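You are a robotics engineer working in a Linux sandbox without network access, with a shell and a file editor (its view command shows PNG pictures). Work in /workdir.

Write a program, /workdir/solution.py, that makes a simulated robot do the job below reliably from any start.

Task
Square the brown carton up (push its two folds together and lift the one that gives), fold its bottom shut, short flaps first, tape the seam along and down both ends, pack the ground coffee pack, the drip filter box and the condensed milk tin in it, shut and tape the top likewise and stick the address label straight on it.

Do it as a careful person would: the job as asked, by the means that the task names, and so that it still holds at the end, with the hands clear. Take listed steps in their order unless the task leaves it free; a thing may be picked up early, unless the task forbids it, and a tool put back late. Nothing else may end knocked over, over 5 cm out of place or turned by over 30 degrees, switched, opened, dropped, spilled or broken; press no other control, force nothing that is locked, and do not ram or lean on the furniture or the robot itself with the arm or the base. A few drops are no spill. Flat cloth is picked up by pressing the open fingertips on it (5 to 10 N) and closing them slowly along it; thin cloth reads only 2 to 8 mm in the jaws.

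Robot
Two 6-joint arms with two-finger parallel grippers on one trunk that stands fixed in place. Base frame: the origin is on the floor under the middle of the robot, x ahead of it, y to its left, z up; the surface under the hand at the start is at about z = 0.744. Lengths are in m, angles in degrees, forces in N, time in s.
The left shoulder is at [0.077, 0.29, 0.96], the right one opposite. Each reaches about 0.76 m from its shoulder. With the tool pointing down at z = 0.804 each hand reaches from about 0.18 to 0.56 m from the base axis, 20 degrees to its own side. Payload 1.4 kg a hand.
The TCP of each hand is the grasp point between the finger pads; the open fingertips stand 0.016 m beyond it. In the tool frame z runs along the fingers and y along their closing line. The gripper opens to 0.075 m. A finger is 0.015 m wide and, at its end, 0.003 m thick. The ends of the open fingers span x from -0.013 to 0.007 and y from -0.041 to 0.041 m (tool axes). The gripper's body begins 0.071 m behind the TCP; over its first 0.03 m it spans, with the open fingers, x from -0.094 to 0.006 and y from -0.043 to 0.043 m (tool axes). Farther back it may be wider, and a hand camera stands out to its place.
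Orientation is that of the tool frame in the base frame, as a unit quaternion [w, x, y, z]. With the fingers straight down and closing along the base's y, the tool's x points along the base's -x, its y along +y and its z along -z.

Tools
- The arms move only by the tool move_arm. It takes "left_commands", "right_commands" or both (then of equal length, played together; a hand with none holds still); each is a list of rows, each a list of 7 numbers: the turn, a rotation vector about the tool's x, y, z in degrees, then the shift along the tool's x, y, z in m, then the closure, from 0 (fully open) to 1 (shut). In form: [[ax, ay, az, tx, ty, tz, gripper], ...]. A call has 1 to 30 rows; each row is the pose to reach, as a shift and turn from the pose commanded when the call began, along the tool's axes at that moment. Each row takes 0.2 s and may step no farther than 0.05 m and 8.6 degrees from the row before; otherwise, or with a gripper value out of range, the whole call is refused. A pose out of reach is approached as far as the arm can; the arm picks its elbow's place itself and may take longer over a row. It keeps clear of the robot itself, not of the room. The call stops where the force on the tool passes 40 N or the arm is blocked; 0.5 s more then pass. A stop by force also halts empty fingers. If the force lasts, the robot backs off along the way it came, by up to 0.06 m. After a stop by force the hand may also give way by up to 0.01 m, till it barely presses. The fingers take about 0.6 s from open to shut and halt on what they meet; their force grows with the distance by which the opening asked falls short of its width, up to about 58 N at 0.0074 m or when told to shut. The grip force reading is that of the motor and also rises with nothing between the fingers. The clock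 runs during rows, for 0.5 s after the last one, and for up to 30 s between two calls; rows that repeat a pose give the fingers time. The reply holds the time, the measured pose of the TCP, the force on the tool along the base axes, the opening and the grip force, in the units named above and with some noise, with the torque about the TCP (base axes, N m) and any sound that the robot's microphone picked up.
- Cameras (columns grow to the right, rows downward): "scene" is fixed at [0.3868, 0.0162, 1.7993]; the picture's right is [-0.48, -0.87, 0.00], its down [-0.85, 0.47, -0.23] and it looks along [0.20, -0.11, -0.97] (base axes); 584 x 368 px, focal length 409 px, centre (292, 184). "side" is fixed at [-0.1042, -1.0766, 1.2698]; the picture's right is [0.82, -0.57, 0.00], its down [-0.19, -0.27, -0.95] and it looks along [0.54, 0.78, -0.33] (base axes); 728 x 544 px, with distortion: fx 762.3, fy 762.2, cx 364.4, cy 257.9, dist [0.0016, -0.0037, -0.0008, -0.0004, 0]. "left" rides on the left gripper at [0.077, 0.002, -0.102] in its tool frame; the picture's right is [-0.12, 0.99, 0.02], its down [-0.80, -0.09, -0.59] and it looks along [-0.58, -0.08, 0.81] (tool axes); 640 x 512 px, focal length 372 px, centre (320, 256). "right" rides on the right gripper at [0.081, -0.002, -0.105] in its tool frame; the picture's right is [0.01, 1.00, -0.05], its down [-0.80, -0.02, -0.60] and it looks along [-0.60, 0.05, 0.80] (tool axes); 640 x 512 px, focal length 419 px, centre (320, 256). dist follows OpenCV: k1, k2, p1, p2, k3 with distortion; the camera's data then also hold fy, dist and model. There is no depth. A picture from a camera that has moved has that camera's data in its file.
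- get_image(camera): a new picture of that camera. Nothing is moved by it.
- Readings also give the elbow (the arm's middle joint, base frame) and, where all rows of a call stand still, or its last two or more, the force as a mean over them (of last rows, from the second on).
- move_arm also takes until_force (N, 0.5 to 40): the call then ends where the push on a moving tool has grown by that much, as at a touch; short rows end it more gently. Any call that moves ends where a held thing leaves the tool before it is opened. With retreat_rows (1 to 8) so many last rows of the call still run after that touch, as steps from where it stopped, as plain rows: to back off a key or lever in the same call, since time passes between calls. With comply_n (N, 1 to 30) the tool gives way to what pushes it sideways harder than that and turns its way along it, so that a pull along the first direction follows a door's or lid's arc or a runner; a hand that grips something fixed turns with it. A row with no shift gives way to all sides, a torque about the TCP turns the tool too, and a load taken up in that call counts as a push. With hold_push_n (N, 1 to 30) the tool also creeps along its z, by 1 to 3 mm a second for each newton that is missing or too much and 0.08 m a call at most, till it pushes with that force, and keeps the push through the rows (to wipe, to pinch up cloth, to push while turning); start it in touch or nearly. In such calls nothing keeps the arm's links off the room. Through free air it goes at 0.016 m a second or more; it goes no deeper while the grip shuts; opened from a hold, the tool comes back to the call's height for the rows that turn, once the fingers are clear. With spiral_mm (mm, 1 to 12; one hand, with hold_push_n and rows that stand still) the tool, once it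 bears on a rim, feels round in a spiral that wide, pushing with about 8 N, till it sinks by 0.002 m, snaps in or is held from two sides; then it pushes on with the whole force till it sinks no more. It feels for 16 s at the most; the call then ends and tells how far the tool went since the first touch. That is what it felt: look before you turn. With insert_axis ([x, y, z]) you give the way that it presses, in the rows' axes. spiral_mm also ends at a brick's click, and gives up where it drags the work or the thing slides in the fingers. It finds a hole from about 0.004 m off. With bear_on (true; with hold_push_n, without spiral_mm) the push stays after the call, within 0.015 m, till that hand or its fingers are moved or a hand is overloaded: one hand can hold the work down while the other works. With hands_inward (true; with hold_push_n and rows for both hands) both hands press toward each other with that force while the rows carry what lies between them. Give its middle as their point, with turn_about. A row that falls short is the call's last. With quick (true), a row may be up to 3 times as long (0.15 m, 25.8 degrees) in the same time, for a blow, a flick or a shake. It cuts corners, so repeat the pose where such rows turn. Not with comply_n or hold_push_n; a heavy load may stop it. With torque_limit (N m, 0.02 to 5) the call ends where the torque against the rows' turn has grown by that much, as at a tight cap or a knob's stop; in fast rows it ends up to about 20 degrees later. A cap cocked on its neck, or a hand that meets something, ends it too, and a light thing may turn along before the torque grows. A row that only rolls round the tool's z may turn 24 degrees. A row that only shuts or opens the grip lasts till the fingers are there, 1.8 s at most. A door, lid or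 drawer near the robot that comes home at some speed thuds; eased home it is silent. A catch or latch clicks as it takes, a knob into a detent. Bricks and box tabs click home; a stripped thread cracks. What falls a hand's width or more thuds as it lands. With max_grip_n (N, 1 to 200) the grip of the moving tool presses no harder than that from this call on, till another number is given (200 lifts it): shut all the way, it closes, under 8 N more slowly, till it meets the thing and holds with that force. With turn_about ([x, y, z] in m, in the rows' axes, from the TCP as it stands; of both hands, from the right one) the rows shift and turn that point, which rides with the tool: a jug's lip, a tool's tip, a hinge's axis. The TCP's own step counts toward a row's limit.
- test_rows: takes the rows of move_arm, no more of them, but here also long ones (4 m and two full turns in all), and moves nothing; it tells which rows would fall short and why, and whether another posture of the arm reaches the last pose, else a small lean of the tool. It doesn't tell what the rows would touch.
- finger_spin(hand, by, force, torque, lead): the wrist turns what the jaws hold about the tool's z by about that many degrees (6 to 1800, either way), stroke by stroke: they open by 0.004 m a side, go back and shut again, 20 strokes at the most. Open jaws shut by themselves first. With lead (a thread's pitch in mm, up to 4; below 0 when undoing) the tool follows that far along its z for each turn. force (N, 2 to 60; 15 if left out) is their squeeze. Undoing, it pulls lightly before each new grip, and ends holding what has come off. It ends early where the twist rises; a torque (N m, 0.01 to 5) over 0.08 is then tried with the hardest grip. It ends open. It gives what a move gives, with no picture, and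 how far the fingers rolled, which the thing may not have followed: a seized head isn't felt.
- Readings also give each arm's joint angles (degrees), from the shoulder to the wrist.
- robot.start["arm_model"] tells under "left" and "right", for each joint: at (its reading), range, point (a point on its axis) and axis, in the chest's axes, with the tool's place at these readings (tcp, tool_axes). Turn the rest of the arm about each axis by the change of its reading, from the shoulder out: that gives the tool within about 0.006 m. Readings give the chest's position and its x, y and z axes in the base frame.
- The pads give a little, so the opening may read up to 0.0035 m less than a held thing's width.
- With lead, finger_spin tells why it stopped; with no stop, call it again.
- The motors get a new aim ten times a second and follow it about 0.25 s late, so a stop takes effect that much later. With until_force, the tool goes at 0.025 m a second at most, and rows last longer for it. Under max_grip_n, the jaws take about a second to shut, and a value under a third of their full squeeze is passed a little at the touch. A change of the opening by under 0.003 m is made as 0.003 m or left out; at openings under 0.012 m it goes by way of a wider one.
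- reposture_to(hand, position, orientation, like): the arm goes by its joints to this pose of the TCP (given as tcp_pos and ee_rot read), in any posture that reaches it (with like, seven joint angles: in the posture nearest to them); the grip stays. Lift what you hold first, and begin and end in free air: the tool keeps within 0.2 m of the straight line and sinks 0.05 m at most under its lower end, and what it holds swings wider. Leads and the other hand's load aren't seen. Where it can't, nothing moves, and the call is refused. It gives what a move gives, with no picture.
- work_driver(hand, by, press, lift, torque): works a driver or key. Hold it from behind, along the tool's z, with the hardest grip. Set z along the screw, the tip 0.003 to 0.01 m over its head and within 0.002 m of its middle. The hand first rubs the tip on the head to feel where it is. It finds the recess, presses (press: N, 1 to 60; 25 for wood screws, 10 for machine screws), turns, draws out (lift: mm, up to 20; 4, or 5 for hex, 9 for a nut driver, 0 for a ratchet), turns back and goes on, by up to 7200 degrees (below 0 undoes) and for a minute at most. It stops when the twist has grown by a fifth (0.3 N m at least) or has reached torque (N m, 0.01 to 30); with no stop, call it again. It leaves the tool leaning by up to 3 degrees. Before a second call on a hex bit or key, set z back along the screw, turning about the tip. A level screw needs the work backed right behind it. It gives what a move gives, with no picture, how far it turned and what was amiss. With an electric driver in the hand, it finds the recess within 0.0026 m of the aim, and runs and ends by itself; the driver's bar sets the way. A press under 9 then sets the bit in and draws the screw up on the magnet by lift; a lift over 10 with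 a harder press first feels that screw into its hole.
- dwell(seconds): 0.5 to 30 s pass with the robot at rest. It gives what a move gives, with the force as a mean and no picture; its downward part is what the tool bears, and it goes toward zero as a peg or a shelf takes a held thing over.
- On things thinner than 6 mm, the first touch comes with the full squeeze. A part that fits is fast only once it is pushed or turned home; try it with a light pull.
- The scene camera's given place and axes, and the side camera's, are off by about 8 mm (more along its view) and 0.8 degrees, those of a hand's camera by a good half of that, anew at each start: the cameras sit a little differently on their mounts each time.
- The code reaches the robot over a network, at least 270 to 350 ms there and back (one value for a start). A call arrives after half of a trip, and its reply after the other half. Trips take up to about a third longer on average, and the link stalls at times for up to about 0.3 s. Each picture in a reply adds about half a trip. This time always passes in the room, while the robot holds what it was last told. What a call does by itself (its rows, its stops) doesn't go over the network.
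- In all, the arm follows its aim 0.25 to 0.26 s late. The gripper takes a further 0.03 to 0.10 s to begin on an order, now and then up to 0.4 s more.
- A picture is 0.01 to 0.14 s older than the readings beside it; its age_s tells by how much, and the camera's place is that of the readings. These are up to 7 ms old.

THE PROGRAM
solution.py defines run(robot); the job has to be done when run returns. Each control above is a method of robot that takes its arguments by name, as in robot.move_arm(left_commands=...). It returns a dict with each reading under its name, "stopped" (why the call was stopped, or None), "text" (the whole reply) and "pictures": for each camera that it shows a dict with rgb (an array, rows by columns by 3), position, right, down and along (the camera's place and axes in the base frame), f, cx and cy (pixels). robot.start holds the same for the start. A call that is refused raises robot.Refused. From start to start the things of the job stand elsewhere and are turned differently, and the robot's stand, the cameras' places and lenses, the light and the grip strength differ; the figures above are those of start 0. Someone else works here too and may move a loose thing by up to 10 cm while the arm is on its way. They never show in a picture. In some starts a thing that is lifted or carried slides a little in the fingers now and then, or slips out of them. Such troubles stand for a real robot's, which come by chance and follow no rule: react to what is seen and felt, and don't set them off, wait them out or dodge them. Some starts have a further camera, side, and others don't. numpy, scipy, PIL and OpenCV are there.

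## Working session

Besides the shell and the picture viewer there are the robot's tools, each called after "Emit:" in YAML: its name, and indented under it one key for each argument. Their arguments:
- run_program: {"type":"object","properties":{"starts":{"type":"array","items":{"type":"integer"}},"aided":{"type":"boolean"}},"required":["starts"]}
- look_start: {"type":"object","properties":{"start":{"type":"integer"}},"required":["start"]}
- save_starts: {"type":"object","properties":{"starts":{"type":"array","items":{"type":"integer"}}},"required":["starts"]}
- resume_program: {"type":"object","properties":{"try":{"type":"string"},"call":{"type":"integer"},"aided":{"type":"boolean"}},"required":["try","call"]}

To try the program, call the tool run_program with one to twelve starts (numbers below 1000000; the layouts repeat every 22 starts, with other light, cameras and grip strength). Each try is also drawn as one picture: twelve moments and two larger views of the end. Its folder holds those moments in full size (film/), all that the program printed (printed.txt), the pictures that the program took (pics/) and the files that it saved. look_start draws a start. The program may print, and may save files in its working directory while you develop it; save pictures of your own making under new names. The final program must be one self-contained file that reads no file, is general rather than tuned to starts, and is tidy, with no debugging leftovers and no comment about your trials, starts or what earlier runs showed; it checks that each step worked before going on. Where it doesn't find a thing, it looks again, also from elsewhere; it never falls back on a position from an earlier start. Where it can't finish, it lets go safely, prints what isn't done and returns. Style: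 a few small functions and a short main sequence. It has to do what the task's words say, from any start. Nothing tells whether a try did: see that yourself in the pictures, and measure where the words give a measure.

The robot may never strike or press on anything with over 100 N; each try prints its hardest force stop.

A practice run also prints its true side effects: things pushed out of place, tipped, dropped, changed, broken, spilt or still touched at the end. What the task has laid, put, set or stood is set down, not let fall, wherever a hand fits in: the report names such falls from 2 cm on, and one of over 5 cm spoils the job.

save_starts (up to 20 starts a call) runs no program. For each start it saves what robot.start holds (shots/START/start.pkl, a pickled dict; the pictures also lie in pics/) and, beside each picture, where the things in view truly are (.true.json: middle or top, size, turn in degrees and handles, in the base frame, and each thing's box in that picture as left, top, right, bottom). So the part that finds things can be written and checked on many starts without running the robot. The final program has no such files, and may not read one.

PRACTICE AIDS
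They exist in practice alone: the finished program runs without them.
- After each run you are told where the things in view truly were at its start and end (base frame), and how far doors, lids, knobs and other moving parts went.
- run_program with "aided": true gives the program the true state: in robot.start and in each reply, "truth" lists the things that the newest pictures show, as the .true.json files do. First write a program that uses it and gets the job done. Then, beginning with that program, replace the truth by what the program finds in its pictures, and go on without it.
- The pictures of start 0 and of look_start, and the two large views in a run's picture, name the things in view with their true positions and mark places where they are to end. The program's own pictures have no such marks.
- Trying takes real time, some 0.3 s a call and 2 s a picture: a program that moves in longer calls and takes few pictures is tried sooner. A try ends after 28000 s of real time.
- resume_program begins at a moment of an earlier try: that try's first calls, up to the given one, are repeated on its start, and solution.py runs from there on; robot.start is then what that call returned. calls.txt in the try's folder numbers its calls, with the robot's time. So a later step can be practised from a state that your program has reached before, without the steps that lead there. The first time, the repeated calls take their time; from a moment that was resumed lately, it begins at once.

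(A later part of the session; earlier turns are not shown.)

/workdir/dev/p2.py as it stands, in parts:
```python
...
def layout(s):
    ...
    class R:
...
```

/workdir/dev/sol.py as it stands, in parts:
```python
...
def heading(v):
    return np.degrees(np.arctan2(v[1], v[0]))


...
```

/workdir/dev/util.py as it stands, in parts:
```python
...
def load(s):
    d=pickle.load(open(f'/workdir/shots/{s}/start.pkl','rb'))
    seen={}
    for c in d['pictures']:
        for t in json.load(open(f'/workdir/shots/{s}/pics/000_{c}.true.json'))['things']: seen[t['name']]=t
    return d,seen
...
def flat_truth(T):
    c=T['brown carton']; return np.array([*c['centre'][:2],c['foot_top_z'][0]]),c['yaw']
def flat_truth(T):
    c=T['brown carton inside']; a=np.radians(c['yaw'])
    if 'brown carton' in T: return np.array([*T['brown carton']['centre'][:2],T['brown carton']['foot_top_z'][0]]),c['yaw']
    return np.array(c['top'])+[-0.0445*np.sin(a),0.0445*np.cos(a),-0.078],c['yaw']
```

```bash
cd /workdir && cat dev/harness.py dev/exp.py solution.py; cat dev/p3.py dev/p4.py
```

```text
"""dev only: logging proxy, checkpoints"""
import pickle,glob,os,sys,time,numpy as np,cv2
np.set_printoptions(precision=3,suppress=True,linewidth=200)
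def I(v): return ','.join(str(int(round(x))) for x in v)
LOG=[None]
def log(*a):
    with open('log.txt','a') as f: print(*a,file=f)
class Proxy:
    def __init__(s,robot):
        s.r=robot; s.start=robot.start; s.Refused=robot.Refused; s.n=0; s.T={}; s.cell=None; s.tag='p'; s.gauge=None; s.seen={}
        s.upd(robot.start); s.cams=['side']
    def upd(s,r):
        for t in r.get('truth',[]): s.T[t['name']]=t; s.seen[t['name']]=s.n
    def __getattr__(s,name):
        if name.startswith('__') or name=='dry': raise AttributeError(name)
        def f(**kw):
            s.save(s.n); s.n+=1; r=getattr(s.r,name)(**kw); s.upd(r)
            if name=='get_image':
                c=kw['camera']; p=r['pictures'][c]; fn=f'{s.n:03d}_{s.tag}_{c}'
                cv2.imwrite(fn+'.png',p['rgb'][...,::-1])
                pickle.dump(dict({k:v for k,v in p.items() if k!='rgb'},T=dict(s.T),cell=s.dump()),open(fn+'.pkl','wb'))
            else:
                L=[]
                for a in (s.cell.arms if s.cell else []):
                    h=a.side
                    if h+'_tcp_pos' in r:
                        a.note(r); e=''
                        if h+'_commands' in kw:
                            row=kw[h+'_commands'][-1]; from sol import turn,turn_of
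                            w=a.chain(a.wanted)[0]; e=f"d={I((a.reading.p-w.p)*1000)}/{w.distance(a.reading)[1]:.0f}"
                            if not r['stopped']:
                                with open('stiff.txt','a') as fh: print(a.sign,*a.joints(a.command@type(a.command)(row[3:6],turn(row[:3]))),*a.joints(a.reading),*a.force,*r.get(h+'_torque',[0,0,0]),file=fh)
                        if e or kw.get('hand')==h: L.append(f"{h[0]} {I(a.pose.p*1000)} {e} F={I(a.force)} g={a.gap*1000:.0f}")
                extra=[l for l in r['text'].split('\n') if l and not l.startswith(('time_s','left_','right_','chest','left joints allow','right joints allow','stops so far'))]
                log(f"#{s.n}"+('' if name=='move_arm' else ' '+name[:5]),' | '.join(L),*[x.replace(' hand out of reach, approached as far as the arm can',' OOR')[:130] for x in extra])
            return r
        return f
    def dump(s):
        c=s.cell
        if c is None: return None
        for o in (c,*c.arms): o.robot=None
        b=pickle.dumps(c)
        for o in (c,*c.arms): o.robot=s
        return b
    def save(s,name):
        os.makedirs('st',exist_ok=True); pickle.dump(dict(cell=s.dump(),n=s.n,T=s.T,gauge=s.gauge),open(f'st/state_{name}.pkl','wb'))
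    def mark(s,name): s.save(name); s.save(s.n); log('MARK',name,s.n)
    def snap(s,tag,*cams):
        s.tag=tag
        for c in cams or ('side' if 'side' in s.cams else 'scene',):
            try: s.get_image(camera=c)
            except s.Refused:
                if not cams and not hasattr(s,'dry') and c=='side': s.cams=[]; s.get_image(camera='scene')
        s.tag='p'; log('  ',tag,s.carton())
    def carton(s):
        T=s.T; c=T.get('brown carton')
        if c is None: return ''
        return f"[{I(np.array(c['centre'])*1000)} yaw {c['yaw']:.0f} tilt {c['tilt']}{'' if s.seen['brown carton']==s.n else ' old'}] "+' '.join(''.join(w[0] for w in k.split()[2:])+f"={t['now']:.0f}" for k,t in sorted(T.items()) if 'now' in t and abs(t['now'])>1 and not(abs(t['now']-90)<.6 and ('bottom' in k or 'wall' in k)) and s.seen.get(k)==s.n and 'back wall' not in k and not('right wall' in k and s.seen.get('brown carton left wall')==s.n))
def begin(robot,state=None):
    import sol
    p=Proxy(robot)
    if state:
        run,name=state; d=pickle.load(open(sorted(glob.glob(f'/workdir/runs/{run}*/**/state_{name}.pkl',recursive=True))[-1],'rb'))
        p.cell=pickle.loads(d['cell']); p.n=d['n']; p.T={**d['T'],**p.T}; p.gauge=d['gauge']; p.seen={k:0 for k in p.T}
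        for o in (p.cell,*p.cell.arms): o.robot=p
        for a in p.cell.arms: a.pair=p.cell.arms
    else: p.cell=sol.Cell(p)
    return p,p.cell
def loadpic(f):
    import sol
    d=pickle.load(open(f,'rb')); d['rgb']=cv2.imread(f[:-4]+'.png')[...,::-1]; cell=pickle.loads(d['cell']); cam=f[:-4].split('_')[-1]
    class R:
        def get_image(s,camera): return {'pictures':{camera:d}}
    for o in (cell,*cell.arms): o.robot=R()
    return (sol.Picture(d) if cam=='side' else cell.look({'left':cell.left,'right':cell.right}.get(cam))),cell,d['T']
def flat_pose(p,c):
    import sol; from util import flat_truth
    t=p.T['brown carton']; return sol.level(*t['centre'][:2],c.table,t['yaw'])
def hold(p,arm,pose,force=(0,0,0),n=1):
    pass
def rest_of(fn,after,**v):
    import inspect,textwrap,sol
    src=inspect.getsource(fn); head=src[src.index('\n')+1:]; i=head.index(after); i=head.index('\n',i)+1
    import re
    defs=''.join(re.findall(r'    def .*\n(?:(?:        .*)?\n)+',head[:i]))
    exec('def _f():\n'+defs+head[i:]+'\n_f()',dict(vars(sol),**v))

def hooks(p,c):
    import sol
    def seen(name,pose,form,q):
        t=p.T.get(name); e='?'
        if t and 'carton' not in name: e=I((pose.p-t['centre']-p.gauge)[:2]*1000)+'/'+I([sol.wrap(sol.heading(pose.R[:,0])-t['yaw'],90)])+('' if p.n-p.seen[name]<3 else ' old')+(' true '+I(np.array(t['size'])*1000) if len(form) else '')
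        if 'carton' in name and 'brown carton back wall' in p.T:
            m=(np.array(p.T['brown carton']['centre'])+p.T['brown carton back wall']['centre'])/2+p.gauge
            e=I((pose([0,0,-.0505])-m)@pose.R*1000)+'/'+I([sol.wrap(sol.heading(pose.R[:,0])-p.T['brown carton']['yaw'],180)])+' '+p.carton()
        log('  SEEN',name[:6],I(pose.p[:2]*1000),I([sol.heading(pose.R[:,0])]),I(np.array(form)*(1 if 'carton' in name else 1000)),f'q={q:.2f} err',e)
    sol.CLOSE=lambda a,b,q:log('  CLOSE',I((b.p-a.p)[:2]*1000),I([a.distance(b)[1]]),f'q={q:.2f}')
    sol.SEEN=seen; sol.SNAP=p.snap; sol.MARK=p.mark
def gauge(p,c):
    t=p.T.get('brown carton')
    p.gauge=c.carton.p-[*t['centre'][:2],t['foot_top_z'][0]] if t else np.zeros(3); log('gauge',I(p.gauge*1000))

def guarded(p,f):
    import sol,traceback
    try: f()
    except sol.Failed as e: log('FAILED',e); print('FAILED',e)
    except Exception: log('FAILED',traceback.format_exc()[-900:]); print('CRASH')
    p.mark('end')
from sol import *
def grip(beta,u=-0.2,w=0,f=1): b=np.radians(beta); return Pose([u,0.032,w],axes([np.sin(b),0,-np.cos(b)],-f*X))
def gun(P,d,l): l=np.radians(l); u=-np.cos(l)*Z-np.sin(l)*d; v=-d*np.cos(l)+Z*np.sin(l); return Pose(P,np.stack([u,v,np.cross(u,v)],1))

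HALF=np.array([0.1118,0.0505,0.0768]); FLAP=0.076
def resting(c,K,bottom=0.127):
    corners=box_corners((0,),(-bottom,0.127),(-HALF[2],HALF[2]))
    return K+(c.table-K(corners)[:,2].min())*Z
def clasp(arm,angle,lam=40,back=0.01):
    n=arm.sign*X; d=turn(-angle*X)@Y; l=np.radians(lam)
    return placing([-0.008,0,TIP],HALF[0]*n-back*d,axes(-n*np.cos(l)+d*np.sin(l),n))
def carry(c,K0,K1,bottom=0.127,F=7,log=print):
    path=[resting(c,K0.toward(K1,s),bottom)+min(s,1-s,0.1)*0.12*Z for s in np.linspace(0,1,11)]
    m,angle=max((min(a.margin(*[K@clasp(a,an) for K in path[::2]]) for a in c.arms),an) for an in range(-180,180,5))
    log('carry',m,angle)
    at=lambda a,K,out=0:K@Pose(out*a.sign*X)@clasp(a,angle)
    move({a:[OPEN,*a.swing(a.solve(at(a,path[0],0.035)+0.1*Z))] for a in c.arms})
    move({a:[at(a,path[0],0.03),at(a,path[0],0.015)] for a in c.arms},speed=0.1)
    press=lambda a,K:a.pressing(at(a,K),-F*a.sign*K.R[:,0])
    move({a:[at(a,path[0]),press(a,path[0])] for a in c.arms},speed=0.03)
    move({a:[press(a,K) for K in path[1:]] for a in c.arms},speed=0.08,spin=20)
    move({a:[at(a,path[-1]),at(a,path[-1],0.03)] for a in c.arms},speed=0.04)
    move({a:[at(a,path[-1],0.04)+0.05*Z] for a in c.arms})
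def tube_truth(p):
    T=p.T; f=np.array(T['brown carton']['centre']); b=np.array(T['brown carton back wall']['centre'])
    return (f+b)/2
def pinch(al,bend,f,x=0,depth=0.025):
    hinge=Pose([x,-0.0505,0.075],turn(bend*X))   # bend>0: inward ; f=+1 camera toward +x
    return hinge@Pose([0,-0.076+depth,0],axes(turn(-al*Z)@Y,f*X))

from scipy.spatial import ConvexHull
from functools import lru_cache
@lru_cache(None)
def hand_faces(gap): return [ConvexHull(s).equations for s in hand_solids(Pose(),gap)]
def clear0(arm,pose,gap,points,fingers=True):
    local=pose.inverse()(points)
    d=[(local@f[:,:3].T+f[:,3]).max(1).min() for f in hand_faces(gap)[0 if fingers else 2:]]
    _,places,dirs=arm.chain(arm.joints(pose)); places[5]-=0.075*arm.sign*dirs[4]
    for a,b in zip(places[2:],places[3:]):
        t=np.clip((points-a)@(b-a)/((b-a)@(b-a)),0,1)
        d.append(np.linalg.norm(points-a-t[:,None]*(b-a),axis=1).min()-0.038)
    return min(d)
def panel(pose,w,h,step=0.012):
    u,v=np.meshgrid(np.linspace(-w/2,w/2,int(w/step)+2),np.linspace(0,h,int(abs(h)/step)+2))
    return pose(np.c_[u.ravel(),0*u.ravel(),v.ravel()])
# hinge frames in the box frame B (origin middle of opening at long hinge height): y inward, z up
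HINGE={'front':level(0,-0.075,0,0),'right':level(0.11,0,-0.0035,90),'back':level(0,0.075,0,180),'left':level(-0.11,0,-0.0035,-90)}
def flap(B,name,a): return B@HINGE[name]@Pose(R=turn(-a*X))
def box_points(B,**angles):
    P=[panel(B@h,0.22 if k in('front','back') else 0.15,-0.17) for k,h in HINGE.items()]
    return np.concatenate(P+[panel(flap(B,k,a),0.216 if k in('front','back') else 0.144,0.076) for k,a in angles.items()])
def hand_points(arm,pose,gap):
    out=[]
    _,places,dirs=arm.chain(arm.joints(pose)); places[5]-=0.075*arm.sign*dirs[4]
    ball=0.038*np.array([unit(v) for v in box_corners(*[(-1,0,1)]*3) if v.any()])
    for a,b in zip(places[2:],places[3:]): out+=[x+ball for x in np.linspace(a,b,5)]
    for s in hand_solids(pose,gap): out+=[s[:,None]*t+s[None]*(1-t) for t in (0.25,0.5)]
    return np.concatenate([o.reshape(-1,3) for o in out])

def beads(a,b,r,n): return np.c_[np.linspace(a,b,n),np.full(n,r)]
HANDB=np.array([[.088,0,-.117,.022],[.04,0,-.125,.012],[-.044,0,-.085,.05],[-.03,0,-.045,.035],[-.012,0,-.015,.02],[-.003,0,.008,.01]])
def balls(arm,pose):
    _,P,D=arm.chain(arm.joints(pose))
    return np.concatenate([beads(P[1],P[2],.045,8),beads(P[2],P[3],.042,8),beads(P[3],P[4],.042,3),beads(P[4],P[4]-.075*arm.sign*D[4],.042,3),beads(P[4],pose([-.044,0,-.12]),.042,2),np.c_[pose(HANDB[:,:3]),HANDB[:,3]]])
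GUNB=np.r_[beads([-.29,.032,0],[-.17,.032,0],.02,5),[[-.105,.059,0,.056],[-.04,.015,0,.03],[0,0,0,.02]]]
def gunballs(G): return np.c_[G(GUNB[:,:3]),GUNB[:,3]]
from scipy.spatial.distance import cdist
def gapb(A,B): return (cdist(A[:,:3],B[:,:3])-A[:,3:]-B[:,3]).min()
def mg(arm,*poses):
    q=np.array([arm.joints(p) for p in poses]); return min((q-JOINT_LOW).min(),(JOINT_HIGH-q).min())
def ideal():
    import pickle
    c=pickle.loads(pickle.load(open('/workdir/runs/045_start3/st/state_229.pkl','rb'))['cell'])
    for a in c.arms: a.error=np.zeros(17)
    return c

POINT=np.array([-0.003,0,TIP])
def tipat(point,R): return placing(POINT,point,R)
def rest(c,box,depth): return box+(c.table-box(box_corners((0,),(-.077,.077),(-depth,FLAP)))[:,2].min())*Z
def true_box(p,c,depth=None):
    T=p.T; t=T['brown carton']; yaw=wrap(t['yaw']+70,180)-70; m=level(*t['centre'],yaw)([0,0.075*(0 if not depth else 1 if depth>.15 else -1),0])
    if depth: return level(m[0],m[1],c.table+depth,yaw)
    return level(m[0],m[1],c.table+.077,yaw)@Pose([0,-.0505,0],turn(90*X))
def stand_up(c,box,goal,depth,p=None):
    L=c.left
    def held(b,bend): return b@HINGE['back']@Pose([0.01,0,0.051],turn(bend*X)@axes([-0.78,0,-1],X))
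    P=held(box,18)
    path=[held(rest(c,box.toward(goal,s),depth)+min(s,0.2)*0.1*Z,18*(1-s)) for s in np.linspace(0.1,1,10)]
    if p: print([round(L.margin(x)) for x in [P@Pose(-0.05*Z),P]+path])
    L.fly(P@Pose(-0.06*Z)+0.06*Z,OPEN,P@Pose(-0.06*Z)); L.go(P,SHUT,SHUT,speed=0.08,max_grip_n=30)
    L.go(*path,speed=0.1,spin=25); L.go(held(goal,0),speed=0.04)
def tg(arm,*poses): return min(min(TRUNK.distance(b[None,:3])-b[3] for b in balls(arm,p)[8:]) for p in poses)
def true_gun(p,c): t=p.T['red tape gun']; return level(*t['centre'][:2],c.table+.029,t['yaw'])@Pose([.141,-.05,0])
def rep(p,c):
    from harness import I
    G=c.right.pose@c.held.inverse(); g=p.T['red tape gun']; B=c.carton
    return f"roller {I(B.inverse()(G.p)*1000)} axis {I(G.R[:,2]@B.R*57)} lean {np.degrees(np.arctan2(*(G.R[:,0]@B.R*[1,0,-1])[::2])):.0f} gun err {I((g['centre']-G([-0.141,0.05,0]))@B.R*1000)}"
import sys; sys.path.insert(0,'/workdir/dev')
for m in ('sol','harness','exp','stub'): sys.modules.pop(m,None)
from sol import *
from harness import *
def run(robot):
    p,c=begin(robot); hooks(p,c)
    def job():
        calibrate(c); gauge(p,c); p.mark('cal')
        c.home=make_room(c); p.mark('room')
        erect(c); p.mark('inverted')
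    guarded(p,job)
from p2 import *
import sol
def state(s):
    run=sorted(glob.glob(f'/workdir/runs/06[01]_start{s}'))[-1].split('/')[-1]
    P,cams,c,T=pics(run,'*_[ms]_*')
    if not hasattr(c,'things') or not c.things:
        c.things={'carton':FLAT.at(c.carton)}; tone={k:tone_of([p for p,n in zip(P,cams) if n==k],c.carton) for k in cams}
        for p,n in zip(P,cams): p.shades-=tone[n]
        c.survey=lambda p:P[:3] if p[1]>-.2 else [P[0],P[3],P[4]]
        map_table(c); find_gun(c); find_label(c)
    else: c.survey=lambda p:P[3:6]
    for n in GOODS:
        try: t=find_goods(c,n)
        except Failed: print(s,n,"FAIL"); continue
        e=np.linalg.norm(t.pose.p-T[n]['centre']-c.carton.p+flat_truth(T)[0])
        if e>.007: print(s,n,e)
    del c.survey
    for o in (c,*c.arms): o.robot=None
    return c,T,P[0]
if __name__=='__main__':
    sol.Cell.tones={}
    D={s:state(s) for s in (0,1,2,4,5,6,7,8,9,10,11,12,13,14,15,19)}; pickle.dump(D,open('/workdir/dev/lay.pkl','wb'))
    sheet([cv2.putText(top(c,pic,c.things.values()),str(s),(3,185),0,0.7,(0,255,0),2) for s,(c,T,pic) in D.items()])
from p2 import *
D=pickle.load(open('/workdir/dev/lay.pkl','rb')); ims=[]
f=lambda p:I([*p.p[:2]*1000,heading(p.R[:,0])])
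for s,(c,T,pic) in D.items():
    t=time.time(); gun=c.things['gun'].pose@GUN.pose.inverse(); W=work_zones(c)
    rest,m=plan_gun_rest(c,gun,W+[c.things['carton'],FLAT.at(level(.41,-.09,c.table,-88))]); c.things['gun']=GUN.at(rest); t1=time.time()-t
    flat,m2=plan_squaring(c); Zs=squaring_zones(c,flat); t2=time.time()-t
    way=[n for n in GOODS if clearance(c.things[n].foot(),Zs+W)<.008]; ex=[]
    for n in way:
        foot=c.things[n].pose.inverse()(c.things[n].foot())
        a,g,pl=plan_shift(c,n,lambda p:min(clearance(p(foot),Zs+W)/.03-.3,1.3-2*np.linalg.norm(p.p[:2]-[.4,.1])))
        ex.append(n[:4]+(' NONE' if not a else ' '+a.side[0]+f(pl)))
        if a: c.things[n].pose=pl
    print(s,'home mg',I([c.right.margin(gun@gun_grip(w)) for w in (1,-1)]),'rest',f(GUN.at(rest).pose),round(m,2),'flat',f(flat),round(m2,2),ex,f'{t1:.0f} {t2:.0f} {time.time()-t:.0f}s')
    ims.append(cv2.putText(top(c,pic,[*c.things.values(),*W,FLAT.at(flat)],[(0,255,0)]*6+[(255,255,0)]*7+[(255,0,0)]),str(s),(3,185),0,0.7,(0,255,0),2))
sheet(ims)
```

```bash
cd /workdir && sed -n '/MARK cleared/,$p' runs/062_start34/log.txt | cut -c1-210 | grep -v '^#[0-9]* repos' | head -120
```

```text
MARK cleared 147
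#148 l 193,163,1079 d=-1,0,0/0 F=1,3,-1 g=75 | r 192,-255,1071 d=-1,2,0/0 F=1,1,0 g=75
  SEEN carton 466,-163 -129 0 q=0.97 err -75,1,-57/0 [471,-158,739 yaw -129 tilt 0 old] rw=2
#152 l 504,-102,792 d=0,0,2/1 F=-7,6,0 g=0 | r 362,-276,792 d=-7,-4,-2/2 F=0,0,1 g=0
  CLOSE -3,-2 0 q=0.98
#154 l 500,-99,756 d=10,-8,15/4 F=1,-2,16 g=0 | r 363,-276,762 d=7,-2,5/2 F=-4,0,28 g=0
#155 l 344,-63,761 d=26,-12,13/8 F=7,-1,8 g=0 | r 376,-279,765 d=24,0,8/5 F=1,-1,9 g=0
#156 l 339,-65,912 d=7,-2,2/2 F=1,-1,-2 g=0 | r 372,-280,916 d=7,-2,3/2 F=0,-1,-2 g=0
#157 l 178,176,1069 d=-2,0,-3/1 F=0,0,3 g=75 | r 181,-233,1072 d=-1,0,1/1 F=1,0,1 g=75
  SEEN carton 372,-128 -85 0 q=0.98 err -74,0,-57/1 [377,-123,739 yaw -86 tilt 0] lw=2
#161 l 358,-48,789 d=-2,3,-1/1 F=0,0,2 g=0 | r 366,-271,793 d=-8,-3,0/2 F=1,0,1 g=0
  CLOSE 0,0 0 q=0.97
#164 l 359,-48,759 d=8,-8,10/3 F=0,2,19 g=0 | r 367,-272,762 d=7,-2,6/2 F=-7,0,28 g=0
#165 l 351,-53,760 d=28,-1,12/8 F=4,4,12 g=0 | r 368,-274,765 d=17,6,8/4 F=-1,4,16 g=0
#166 l 336,-66,911 d=4,-3,1/2 F=0,-1,-2 g=0 | r 374,-278,914 d=9,0,1/2 F=1,0,-2 g=0
#167 l 179,176,1072 d=-2,0,-1/1 F=0,-2,1 g=75 | r 182,-233,1071 d=-1,0,1/1 F=2,0,-1 g=75
  SEEN carton 365,-132 -83 0 q=0.98 err -74,0,-57/0 [371,-127,739 yaw -83 tilt 0] lw=2
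MARK room 170
#171 l 343,-1,780 d=-4,2,-3/2 F=0,-1,2 g=0 | r 397,-416,785 d=-1,-1,3/1 F=-1,0,3 g=0
  CLOSE 1,0 1 q=0.98
#173 l 346,-3,772 d=7,-19,38/6 F=0,0,-3 g=0 | r 402,-418,777 d=2,1,31/1 F=-3,1,0 g=0 the right forearm leant on something, up to 13 N stopped in row 3 (right hand): the arm was blocked; the commanded pose is no
#174 r 392,-379,783 d=-2,2,0/1 F=4,-2,-1 g=0
#175 l 354,-28,781 d=0,-1,4/0 F=-2,3,1 g=0 | r 375,-324,807 d=-3,2,1/1 F=-5,1,0 g=0
   q [371,-127,739 yaw -83 tilt 0] lw=2
#177 l 344,-1,772 d=-1,2,0/1 F=1,-2,-2 g=0 | r 397,-411,793 d=0,0,0/0 F=0,1,0 g=0
#178 l 348,-2,895 d=2,1,3/1 F=0,0,-2 g=0 | r 397,-414,912 d=0,-3,-1/1 F=1,1,-2 g=0
#179 l 191,170,1078 d=2,2,2/0 F=2,-1,2 g=75 | r 171,-219,1072 d=-1,-2,2/1 F=2,0,1 g=75
  SEEN carton 321,-194 -83 39 q=0.54 err -18,70,1/0 [371,-127,739 yaw -83 tilt 0] lw=2
#183 l 182,176,1074 d=1,0,2/0 F=0,0,0 g=75 | r 183,-233,1073 d=0,0,2/1 F=-1,1,-2 g=75
  SEEN carton 366,-132 -83 0 q=0.98 err -74,0,-57/0 [371,-127,739 yaw -83 tilt 0] lw=2
#187 l 343,0,784 d=-4,3,2/2 F=0,-1,1 g=0 | r 394,-413,786 d=-5,2,4/1 F=1,0,1 g=0
  CLOSE 0,0 0 q=0.98
#190 l 342,0,749 d=2,-15,14/5 F=-3,2,19 g=0 | r 400,-418,750 d=-2,2,4/1 F=4,-2,8 g=0 the right forearm leant on something, up to 13 N
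#191 r 393,-382,754 d=-2,-1,0/0 F=3,-5,-1 g=0
#192 l 342,-5,752 d=-10,21,-4/6 F=-3,22,16 g=0 | r 392,-375,752 d=16,-50,-24/16 F=2,-25,8 g=0
   q [370,-112,739 yaw -82 tilt 0] lw=2
#194 l 342,-1,751 d=7,-19,20/7 F=0,4,7 g=0 | r 420,-341,892 d=44,-97,-10/30 F=2,-4,3 g=0 stopped in row 21 (right hand): the arm was blocked (hand on something outside); the commanded pose is now the measured o
#195 r 417,-336,888 d=40,-95,-8/29 F=2,-4,2 g=0 stopped in row 18 (right hand): the arm was blocked (hand on something outside); the commanded pose is now the measured one
#196 l 335,65,948 d=2,-4,0/1 F=0,0,-2 g=0
#197 l 223,286,1107 d=-3,-1,-1/0 F=-1,0,-3 g=0
#199 r 355,-107,846 d=-6,10,6/2 F=0,-1,1 g=0
#200 r 355,-107,846 d=-6,10,6/2 F=0,-1,2 g=0
   r [377,-74,739 yaw -79 tilt 0] lw=2
#202 r 373,-226,946 d=-2,5,2/2 F=0,2,-2 g=0
#203 r 377,-229,1065 d=1,2,1/2 F=0,1,-1 g=0
#204 l 187,171,1073 d=1,-1,-1/0 F=0,0,2 g=75 | r 165,-213,1076 d=-2,-2,5/2 F=0,1,0 g=75
  SEEN carton 331,-150 -79 44 q=0.55 err -13,70,3/0 [377,-74,739 yaw -79 tilt 0] lw=2
#208 l 177,178,1071 d=-1,-1,0/1 F=0,-1,-2 g=75 | r 177,-226,1075 d=-2,0,4/2 F=-1,0,-2 g=75
  SEEN carton 373,-78 -79 0 q=0.98 err -75,1,-57/0 [377,-74,739 yaw -79 tilt 0] lw=2
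#212 l 338,50,783 d=-6,2,0/2 F=0,0,1 g=0 | r 417,-347,781 d=-9,11,-1/3 F=-1,0,1 g=0
  CLOSE -1,-1 0 q=0.98
#216 l 339,52,749 d=3,-14,13/5 F=-1,1,20 g=0 | r 427,-360,749 d=-1,2,3/1 F=-3,3,6 g=0
#217 r 419,-326,756 d=-1,-1,-1/0 F=5,-3,-2 g=0
#218 l 339,47,752 d=-13,19,-5/6 F=-2,16,14 g=0 | r 417,-318,755 d=19,-47,-24/15 F=7,-24,6 g=0
   q [374,-59,739 yaw -78 tilt 0] lw=2
#220 l 338,52,749 d=6,-17,15/6 F=0,3,23 g=0 | r 392,-192,903 d=0,-3,0/1 F=3,-2,2 g=0
#221 r 390,-184,902 d=-3,3,5/2 F=4,-2,12 g=0
#222 l 330,118,949 d=5,-3,0/1 F=-1,-1,-2 g=0
#223 l 226,287,1110 d=0,0,2/0 F=1,-1,-1 g=0
#224 r 360,-60,854 d=-6,3,15/4 F=2,-9,25 g=0
   r [366,-36,739 yaw -80 tilt 0] lw=135
#226 r 390,-178,943 d=0,-1,-1/1 F=1,1,-1 g=0
#227 r 390,-178,1064 d=1,-1,0/1 F=1,0,-1 g=0
#228 l 177,179,1070 d=0,0,-1/0 F=0,0,2 g=75 | r 158,-202,1070 d=0,-2,-1/1 F=0,0,3 g=75
  SEEN carton 315,-51 -79 2 q=0.95 err 2,-2,-2/0 [367,-32,739 yaw -79 tilt 0] lw=87
MARK tube 231
#232 l 214,24,908 d=2,3,16/2 F=-1,-1,3 g=74 left OOR: row 18 (row 18: the arm would meet the robot's body; short by 0.019 m and 2.0 degrees)
  CLOSE -5,-3 0 q=0.97
#234 l 215,20,908 d=-45,52,19/3 F=-1,0,4 g=74 left OOR: row 1 (row 1: the arm would meet the robot's body; short by 0.012 m and 1.0 degrees)
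#235 l 215,19,907 d=63,-41,-28/3 F=-1,1,1 g=54 left OOR: row 1 (row 1: the arm would meet the robot's body; short by 0.004 m and 1.0 degrees)
#236 l 228,127,1106 d=-2,0,1/1 F=0,-1,-4 g=75 | r 240,-251,1084 d=0,-1,0/0 F=-1,1,1 g=75
  SEEN carton 366,-60 -53 16 q=0.57 err 14,-8,50/26 [368,-31,739 yaw -79 tilt 0] lw=83
  SEEN carton 319,-53 -79 6 q=0.95 err 0,-1,-4/0 [368,-31,739 yaw -79 tilt 0] lw=83
#240 l 219,23,906 d=3,3,15/2 F=0,0,2 g=75 left OOR: row 17 (row 17: the arm would meet the robot's body; short by 0.016 m and 1.0 degrees)
  CLOSE -6,-9 0 q=0.97
#242 l 220,20,906 d=-44,53,17/3 F=-1,2,2 g=75 left OOR: row 1 (row 1: the arm would meet the robot's body; short by 0.013 m and 1.0 degrees)
#243 l 220,19,906 d=63,-35,-35/5 F=-2,-1,3 g=54 left OOR: row 1 (row 1: the arm would meet the robot's body; short by 0.004 m and 1.0 degrees)
#244 l 229,129,1105 d=-1,2,1/1 F=0,-1,-2 g=75 | r 240,-250,1085 d=1,1,0/1 F=-1,0,-3 g=75
  SEEN carton 362,-67 -54 17 q=0.55 err 15,-2,50/25 [358,-38,739 yaw -79 tilt 0] fbf=1 lw=81
  SEEN carton 308,-63 -80 8 q=0.95 err 1,-1,-3/-1 [358,-38,739 yaw -79 tilt 0] fbf=1 lw=81
#248 l 207,13,910 d=1,4,12/2 F=-1,0,4 g=74 left OOR: row 17 (row 17: the arm would meet the robot's body; short by 0.013 m and 0.0 degrees)
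  CLOSE -4,-11 0 q=0.97
#250 l 209,7,910 d=-44,50,21/1 F=-1,2,4 g=74 left OOR: row 1 (row 1: the arm would meet the robot's body; short by 0.01 m and 1.0 degrees)
#251 l 209,6,910 d=61,-44,-23/3 F=-1,0,-4 g=54 left OOR: row 1 (row 1: the arm would meet the robot's body; short by 0.004 m and 1.0 degrees)
#252 l 231,125,1108 d=1,-2,3/1 F=-1,-1,0 g=75 | r 238,-250,1084 d=-2,0,-1/1 F=-1,0,-1 g=75
  SEEN carton 359,-66 -81 -4 q=0.51 err 18,-6,51/2 [366,-31,739 yaw -83 tilt 0] fbf=1 lw=80
  SEEN carton 313,-55 -83 9 q=0.96 err 0,-1,-1/0 [366,-31,739 yaw -83 tilt 0] fbf=1 lw=80
#256 l 213,13,907 d=3,8,5/3 F=0,2,6 g=74 left OOR: row 17 (row 17: the arm would meet the robot's body; short by 0.005 m and 0.0 degrees)
  CLOSE -3,-11 0 q=0.97
#258 l 212,10,908 d=-49,51,19/2 F=-2,2,4 g=74 left OOR: row 1 (row 1: the arm would meet the robot's body; short by 0.015 m and 1.0 degrees)
#259 l 211,9,907 d=59,-54,-17/0 F=0,2,3 g=54 left OOR: row 1 (row 1: the arm would meet the robot's body; short by 0.004 m and 1.0 degrees)
#260 l 233,126,1102 d=3,-1,-2/1 F=0,-1,-2 g=74 | r 238,-250,1084 d=-2,1,-1/0 F=-1,0,-1 g=75
  SEEN carton 359,-67 -81 -4 q=0.51 err 18,-6,51/2 [366,-31,739 yaw -83 tilt 0] fbf=1 lw=80
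  SEEN carton 313,-55 -83 9 q=0.96 err 1,-1,-1/0 [366,-31,739 yaw -83 tilt 0] fbf=1 lw=80
FAILED standing the carton up did not work
MARK end 263
```

```bash
cd /workdir && ls runs/062_start34/*.png | tr '\n' ' ' | sed 's#runs/062_start34/##g' | cut -c1-1500; cat dev/mont.py dev/show.sh; python3 dev/mont.py 062_start34 2 700 '*_q_*' '*_r_*'
```

```text
003_p_scene.png 005_p_left.png 007_p_left.png 009_p_left.png 011_p_left.png 013_p_left.png 015_p_left.png 017_p_left.png 019_p_left.png 021_p_left.png 023_p_left.png 025_p_left.png 029_p_right.png 031_p_right.png 033_p_right.png 035_p_right.png 037_p_right.png 039_p_right.png 041_p_right.png 043_p_right.png 045_p_right.png 047_p_right.png 049_p_right.png 052_p_scene.png 053_p_left.png 054_p_right.png 056_p_scene.png 057_p_left.png 058_p_right.png 060_p_scene.png 061_p_left.png 062_p_right.png 064_p_scene.png 065_p_left.png 066_p_right.png 068_p_scene.png 069_p_left.png 070_p_right.png 072_p_scene.png 073_p_left.png 074_p_right.png 076_p_scene.png 077_p_left.png 078_p_right.png 080_p_scene.png 081_p_left.png 082_p_right.png 088_p_right.png 097_p_scene.png 098_p_left.png 099_p_right.png 101_p_scene.png 102_p_left.png 103_p_right.png 107_p_left.png 113_p_scene.png 114_p_left.png 115_p_right.png 118_p_left.png 125_p_scene.png 126_p_left.png 127_p_right.png 129_p_scene.png 130_p_left.png 131_p_right.png 135_p_left.png 145_p_scene.png 146_p_left.png 147_p_right.png 149_p_scene.png 150_p_left.png 151_p_right.png 153_p_scene.png 158_p_scene.png 159_p_left.png 160_p_right.png 163_p_scene.png 168_p_scene.png 169_p_left.png 170_p_right.png 172_p_scene.png 176_q_side.png 180_p_scene.png 181_p_left.png 182_p_right.png 184_p_scene.png 185_p_left.png 186_p_right.png 189_p_scene.png 193_q_side.png 201_r_side.png 205_p_scene.png 206_p_left.png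 207_p_right.png 209_p_scene.png 210_p_left.png 21
import sys,glob,cv2,numpy as np,os
# usage: mont.py run cols width patterns...
run=sorted(glob.glob(f'/workdir/runs/{sys.argv[1]}*'))[-1]; cols=int(sys.argv[2]); W=int(sys.argv[3])
fs=[f for pat in sys.argv[4:] for f in sorted(glob.glob(f'{run}/{pat}.png'))]
ims=[]
cv2.imwrite('/workdir/pics/m.png',np.zeros((8,8,3),np.uint8))
for f in fs:
    im=cv2.imread(f); c=os.environ.get('CROP')
    if c and 'side' in f: x0,y0,x1,y1=map(int,c.split(',')); im=im[y0:y1,x0:x1]
    k=W/im.shape[1]; im=cv2.resize(im,(W,int(im.shape[0]*k)),interpolation=cv2.INTER_AREA if k<1 else cv2.INTER_CUBIC)
    cv2.putText(im,os.path.basename(f)[:-4],(3,14),0,0.5,(0,255,255),1); ims.append(im)
rows=[]
for i in range(0,len(ims),cols):
    r=ims[i:i+cols]; H=max(x.shape[0] for x in r)
    r=[np.pad(x,((0,H-x.shape[0]),(0,0),(0,0))) for x in r]+[np.zeros((H,W,3),np.uint8)]*(cols-len(r))
    rows.append(np.hstack(r))
cv2.imwrite('/workdir/pics/m.png',np.vstack(rows)); print(run,len(fs))
#!/bin/bash
# show.sh cols width pats : log + montage of the newest run
cd /workdir; r=$(ls runs | tail -1); echo $r; cat runs/$r/log.txt; [ -n "$1" ] && python3 dev/mont.py $r "$@" >/dev/null
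/workdir/runs/062_start34 5
```

View /workdir/pics/m.png

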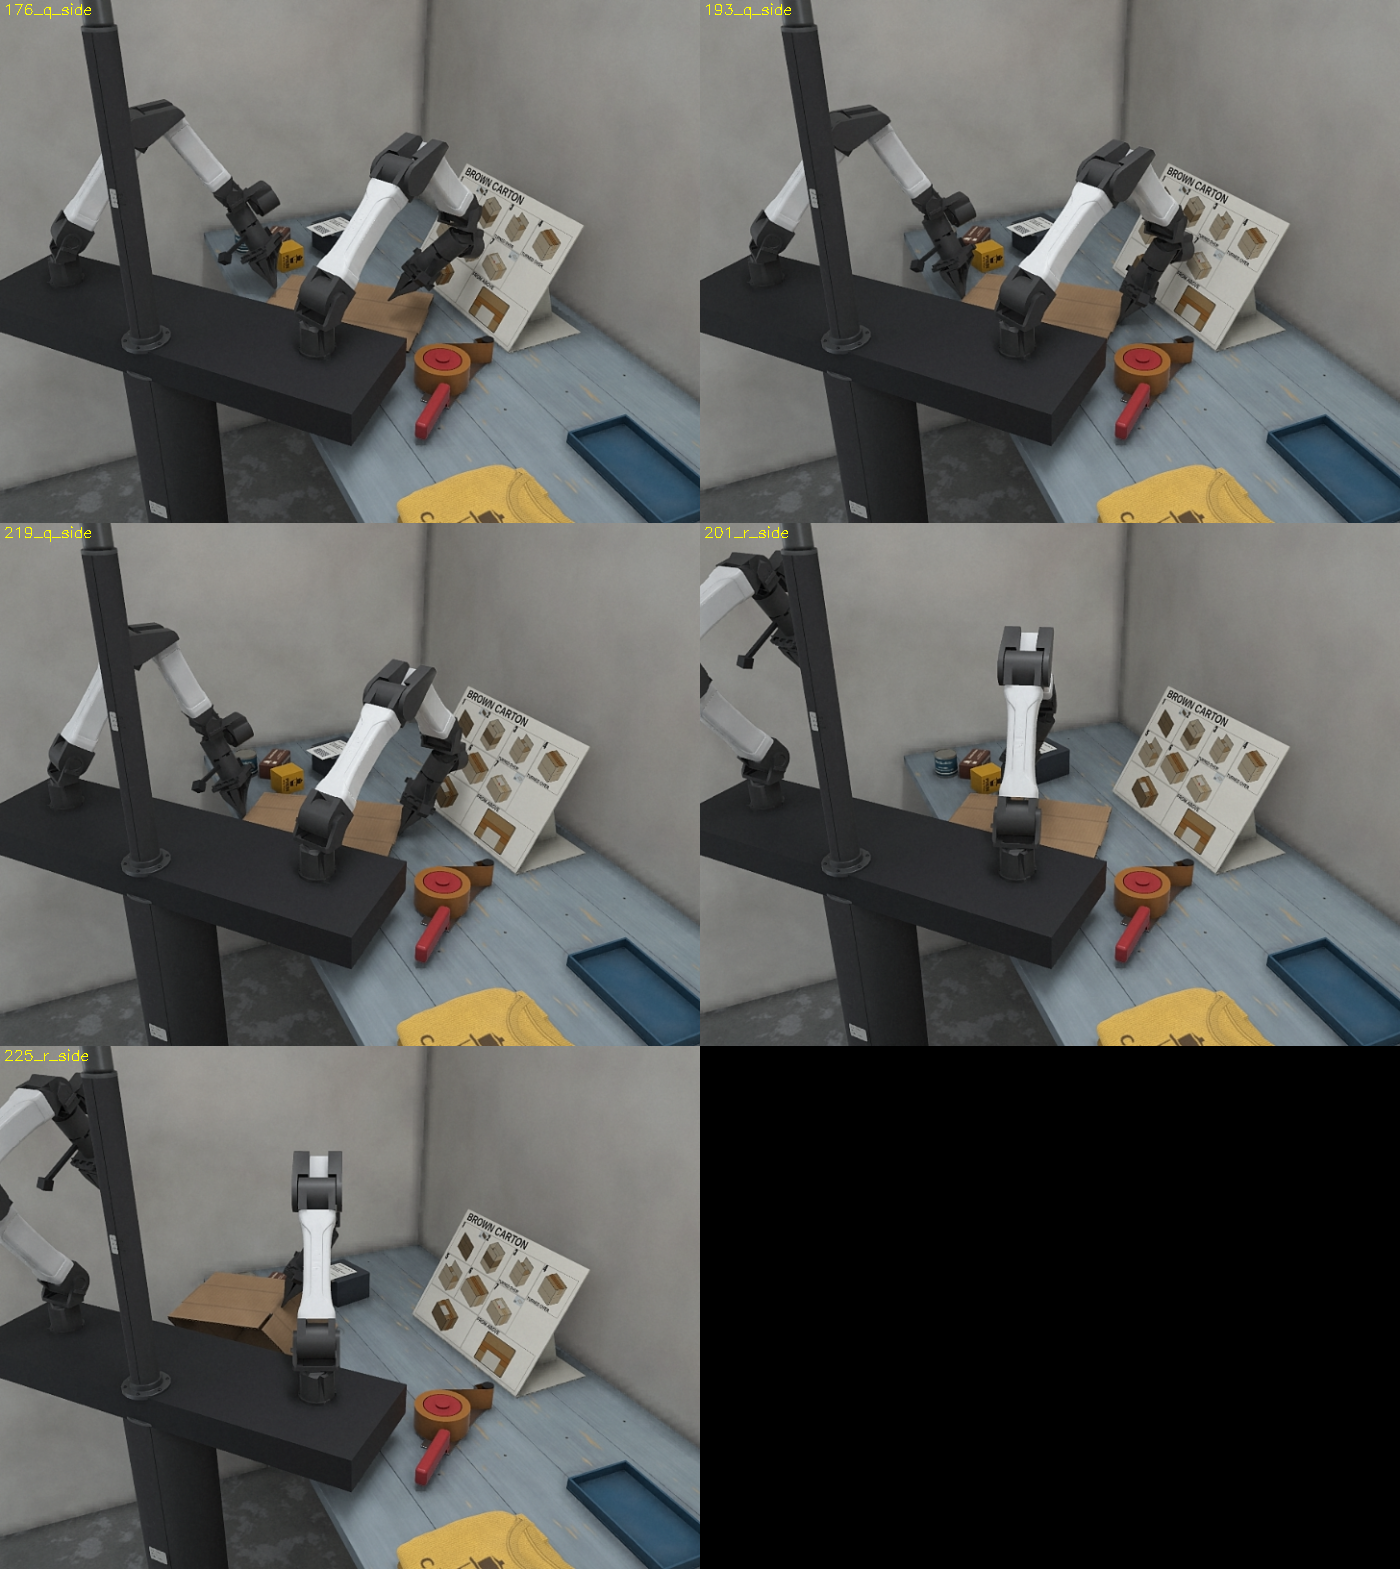

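```bash
cd /workdir && python3 dev/mont.py 062_start34 2 700 '172_*' '235_*' '233_*'; cat dev/p2.py dev/p1.py; python3 - <<'E'
import pickle
d=pickle.load(open('/workdir/runs/062_start34/172_p_scene.pkl','rb'))
for k,t in d['T'].items():
    if 'carton' not in k: print(k,{a:b for a,b in t.items() if a in('centre','size','yaw','top','tilt')})
E
```

```text
/workdir/runs/062_start34 2
from p1 import *
import warnings; warnings.simplefilter('ignore')
def layout(s):
    d,T=load(s)
    class R:
        start=d
        def get_image(s,camera): return {'pictures':{camera:d['pictures'][camera]}}
    c=Cell(R()); o,yaw=flat_truth(T); c.carton=level(*o,yaw); c.table=o[2]
    c.tones[None]=tone_of([c.look()],c.carton); pic=c.look(); c.survey=lambda p:[pic]*3
    c.things['carton']=FLAT.at(c.carton); map_table(c); c.survey=lambda p:[pic]
    return c,T,pic
def top(c,pic,things=(),cols=None):
    g=ground_grid(c.table,.004); im=np.uint8(np.nan_to_num(pic.sample(pic.rgb,g)).clip(0,255))[...,::-1].copy()
    im[c.room(g)<.003,2]=255; im[c.room(g)<.003,1]//=2; im[np.abs(c.inboard(g))<.003]=(0,255,255)
    for i,t in enumerate(things): cv2.polylines(im,[cv2.convexHull(np.int32((t.foot()-g[0,0])[:,1::-1]/.004))],True,cols[i] if cols else (0,255,0),1)
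    return im[::-1,::-1][25:215,15:340].copy()
def sheet(ims,n=6):
    ims=ims+[0*ims[0]]*(-len(ims)%n); cv2.imwrite('/workdir/pics/m.png',np.vstack([np.hstack(ims[i:i+n]) for i in range(0,len(ims),n)]))
if __name__=='__main__':
  ims=[]
  for s in list(range(22))+[25,27]:
    c,T,pic=layout(s)
    for f in (find_gun,find_label):
        try: f(c)
        except Failed as e: print(s,e)
    ims.append(top(c,pic,c.things.values())); cv2.putText(ims[-1],str(s),(3,185),0,0.7,(0,255,0),2)
  sheet(ims)
import sys; sys.path.insert(0,'/workdir/dev')
from sol import *; from util import *; from harness import *
def pics(run,pat):
    fs=sorted(glob.glob(f'/workdir/runs/{run}/{pat}.pkl')); out=[loadpic(f) for f in fs]; c,T=out[-1][1:]
    return [o[0] for o in out],[f[:-4].split('_')[-1] for f in fs],c,T
def draw(pic,items):
    im=np.uint8(pic.rgb.clip(0,255))[...,::-1].copy()
    for pose,parts in items:
        for _,co,_ in parts: cv2.polylines(im,[np.int32(cv2.convexHull(np.float32(pic.project(pose(co))))*16)],True,(0,255,0),1,cv2.LINE_AA,4)
    return im
if __name__=='__main__':
  for s in (0,1,5,13):
    P,cams,c,T=pics(f'060_start{s}','*_s_*'); off=c.carton.p-flat_truth(T)[0]
    tone={k:tone_of([p for p,n in zip(P,cams) if n==k],c.carton) for k in cams}
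    for p,n in zip(P,cams): p.shades-=tone[n]
    items=[]; t0=time.time()
    for n,col,form in (('ground coffee pack','brown',(.115,.053,.047)),('drip filter box','yellow',(.06,.06,.064)),('condensed milk tin','blue',(.057,.057,.057)),('red tape gun','red',()),('address label','white',(0,))):
        V=P[:3] if col!='red' else [P[0],P[3],P[4]]
        sh={'red':gun_shape,'white':label_shape}.get(col) or goods_shape(col)
        if col=='red': G=[g@Pose((.105,-.059,-.027)) for g in spots(V,col,c.table+.056,lambda g:g[...,1]<0,range(0,360,15))]
        elif col=='white': G=spots(V,col,c.table+.075,lambda g:(g[...,1]>-.2)&(g[...,0]<.73),range(-150,-20,30))
        else: G=[g-.03*Z for g in spots(V,col,c.table+.03,lambda g:(g[...,1]>-.15)&(g[...,0]<.7),range(0,180,30))]
        pose,f,q=match(V,sh,G,form,.008); t=T[n]; items.append((pose,sh(*f)))
        ce=lambda pose:I(((pose([-.141,.05,0]) if col=='red' else pose.p)-t['centre']-off)[:2]*1000)+'/'+I([wrap(heading(pose.R[:,0])-t['yaw'],90)])
        single=[match([v],lambda:sh(*f),[pose]) for v in V]
        print(s,n[:6],ce(pose),'size',I(f*1000),'true',I(np.array(t['size'])*1000),f'q={q:.2f}','|',*[f'{ce(x[0])}({x[2]:.1f})' for x in single])
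    print('t',time.time()-t0)
    if s==13: cv2.imwrite('/workdir/pics/m.png',np.hstack([cv2.resize(draw(P[0],items),(812,512)),draw(P[1],items),draw(P[2],items)]))
ground coffee pack {'centre': [0.605, 0.118, 0.759], 'size': [0.108, 0.053, 0.044], 'yaw': 10.0, 'tilt': 0}
drip filter box {'centre': [0.529, 0.036, 0.765], 'size': [0.056, 0.056, 0.066], 'yaw': -62.0, 'tilt': 90}
condensed milk tin {'centre': [0.56, 0.181, 0.768], 'size': [0.06, 0.06, 0.061], 'yaw': -73.0, 'tilt': 0}
address label {'centre': [0.653, -0.032, 0.812], 'size': [0.076, 0.114, 0.0], 'yaw': -117.0, 'tilt': 0}
red tape gun {'centre': [0.185, -0.496, 0.766], 'size': [0.307, 0.125, 0.058], 'yaw': -1.0, 'tilt': 0}
label feeder {'centre': [0.676, -0.044, 0.775], 'size': [0.12, 0.118, 0.075], 'yaw': -117.0, 'tilt': 0}
leaflet {'centre': [0.581, -0.482, 0.87], 'size': [0.42, 0.193, 0.265], 'yaw': -130.0, 'tilt': 0}
folded yellow t-shirt {'centre': [-0.14, -0.684, 0.766]}
blue tray {'centre': [0.124, -0.863, 0.749], 'size': [0.219, 0.127, 0.023], 'yaw': -132.0, 'tilt': 0}
```

View /workdir/pics/m.png

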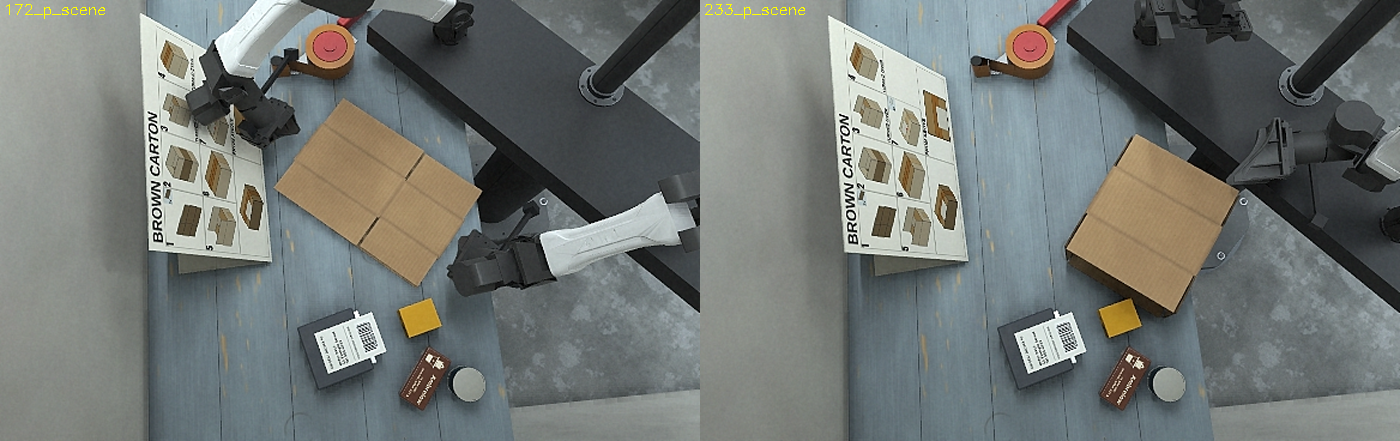

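```bash
cd /workdir/dev && cat util.py | head -30; python3 - <<'E'
from p2 import *
for s in range(22):
    c,T,pic=layout(s)
    f=lambda n:(I([*np.array(T[n]['centre'][:2])*1000,T[n]['yaw']]) if n in T else '-')
    o,y=flat_truth(T)
    print(s,'edge',I([*c.edge.p[:2]*1000,heading(c.edge.R[:,0])]),'leaf',f('leaflet'),I(np.array(T['leaflet']['size'])*1000) if 'leaflet' in T else '','feed',f('label feeder'),'gun',f('red tape gun'),'flat',I([*o[:2]*1000,y]))
E
```

```text
import pickle, json, numpy as np, cv2
def load(s):
    d=pickle.load(open(f'/workdir/shots/{s}/start.pkl','rb'))
    seen={}
    for c in d['pictures']:
        for t in json.load(open(f'/workdir/shots/{s}/pics/000_{c}.true.json'))['things']: seen[t['name']]=t
    return d,seen
def proj(p,P):
    D=np.asarray(P,float)-np.array(p['position'])
    z=D@np.array(p['along'])
    return np.stack([p['cx']+p['f']*(D@np.array(p['right']))/z, p['cy']+p.get('fy',p['f'])*(D@np.array(p['down']))/z],-1)
def ortho(p,z,x0=0.0,x1=1.0,y0=-0.8,y1=0.6,res=0.003):
    xs=np.arange(x1,x0,-res); ys=np.arange(y1,y0,-res)
    X,Y=np.meshgrid(xs,ys,indexing='ij')
    uv=proj(p,np.stack([X,Y,np.full_like(X,z)],-1)).astype(np.float32)
    return cv2.remap(p['rgb'],uv[...,0],uv[...,1],cv2.INTER_LINEAR)
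def rect(p,c,yaw,half=(0.2,0.12),res=0.0005,grid=0.02,ex=None,ey=None):
    """top view about c: image right = u (yaw), image up = v"""
    a=np.radians(yaw); u=np.array([np.cos(a),np.sin(a),0]); v=np.array([-np.sin(a),np.cos(a),0])
    if ex is not None: u,v=ex,ey
    us=np.arange(-half[0],half[0],res); vs=np.arange(half[1],-half[1],-res)
    U,V=np.meshgrid(us,vs)
    uv=proj(p,np.asarray(c)+U[...,None]*u+V[...,None]*v).astype(np.float32)
    im=cv2.remap(p['rgb'],uv[...,0],uv[...,1],cv2.INTER_CUBIC)[...,::-1].copy()
    if grid:
        for i in range(-30,31):
            for j in range(-30,31):
                cv2.circle(im,(int((i*grid+half[0])/res),int((half[1]-j*grid)/res)),3 if i%5==0 and j%5==0 else 1,(0,255,0),-1)
    return im
def pk(run,pat):
0 edge 336,-193,-7 leaf -  feed - gun - flat 490,-149,-63
1 edge 157,-234,1 leaf -  feed - gun - flat 448,-153,-87
2 edge 286,-138,2 leaf -  feed 619,137,-108 gun - flat 457,-57,-83
3 edge 280,-174,5 leaf -  feed - gun - flat 365,-91,-83
4 edge 247,-174,-2 leaf -  feed - gun - flat 413,-104,-91
5 edge 196,-174,-38 leaf -  feed - gun 196,-513,-16 flat 432,-264,-117
6 edge 237,-118,-2 leaf -  feed - gun - flat 434,-53,-111
7 edge 150,-218,-2 leaf -  feed - gun - flat 494,-155,-97
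8 edge 344,-259,-3 leaf -  feed - gun - flat 494,-217,-44
9 edge 164,-191,-1 leaf -  feed 654,98,-80 gun - flat 434,-158,-31
10 edge 266,-42,2 leaf -  feed - gun - flat 413,36,-72
11 edge 317,-164,-5 leaf -  feed - gun 515,-490,-43 flat 456,-176,-5
12 edge 252,-71,-40 leaf -  feed - gun 214,-468,16 flat 472,-157,-129
13 edge 147,-170,-40 leaf -  feed - gun - flat 291,-195,-116
14 edge 157,-257,0 leaf -  feed - gun - flat 474,-182,-99
15 edge 306,-121,-1 leaf -  feed - gun - flat 484,-62,-56
16 edge 415,-111,-60 leaf -  feed - gun - flat 436,-98,-79
17 edge 161,-180,0 leaf -  feed - gun - flat 480,-105,-97
18 edge 331,-184,-2 leaf -  feed - gun - flat 459,-114,-81
19 edge 315,-94,5 leaf -  feed 657,191,-118 gun - flat 451,-59,-13
20 edge 260,-137,7 leaf -  feed 619,260,-80 gun - flat 425,-43,-68
21 edge 313,-97,1 leaf -  feed 667,158,-86 gun - flat 474,-53,-32
```

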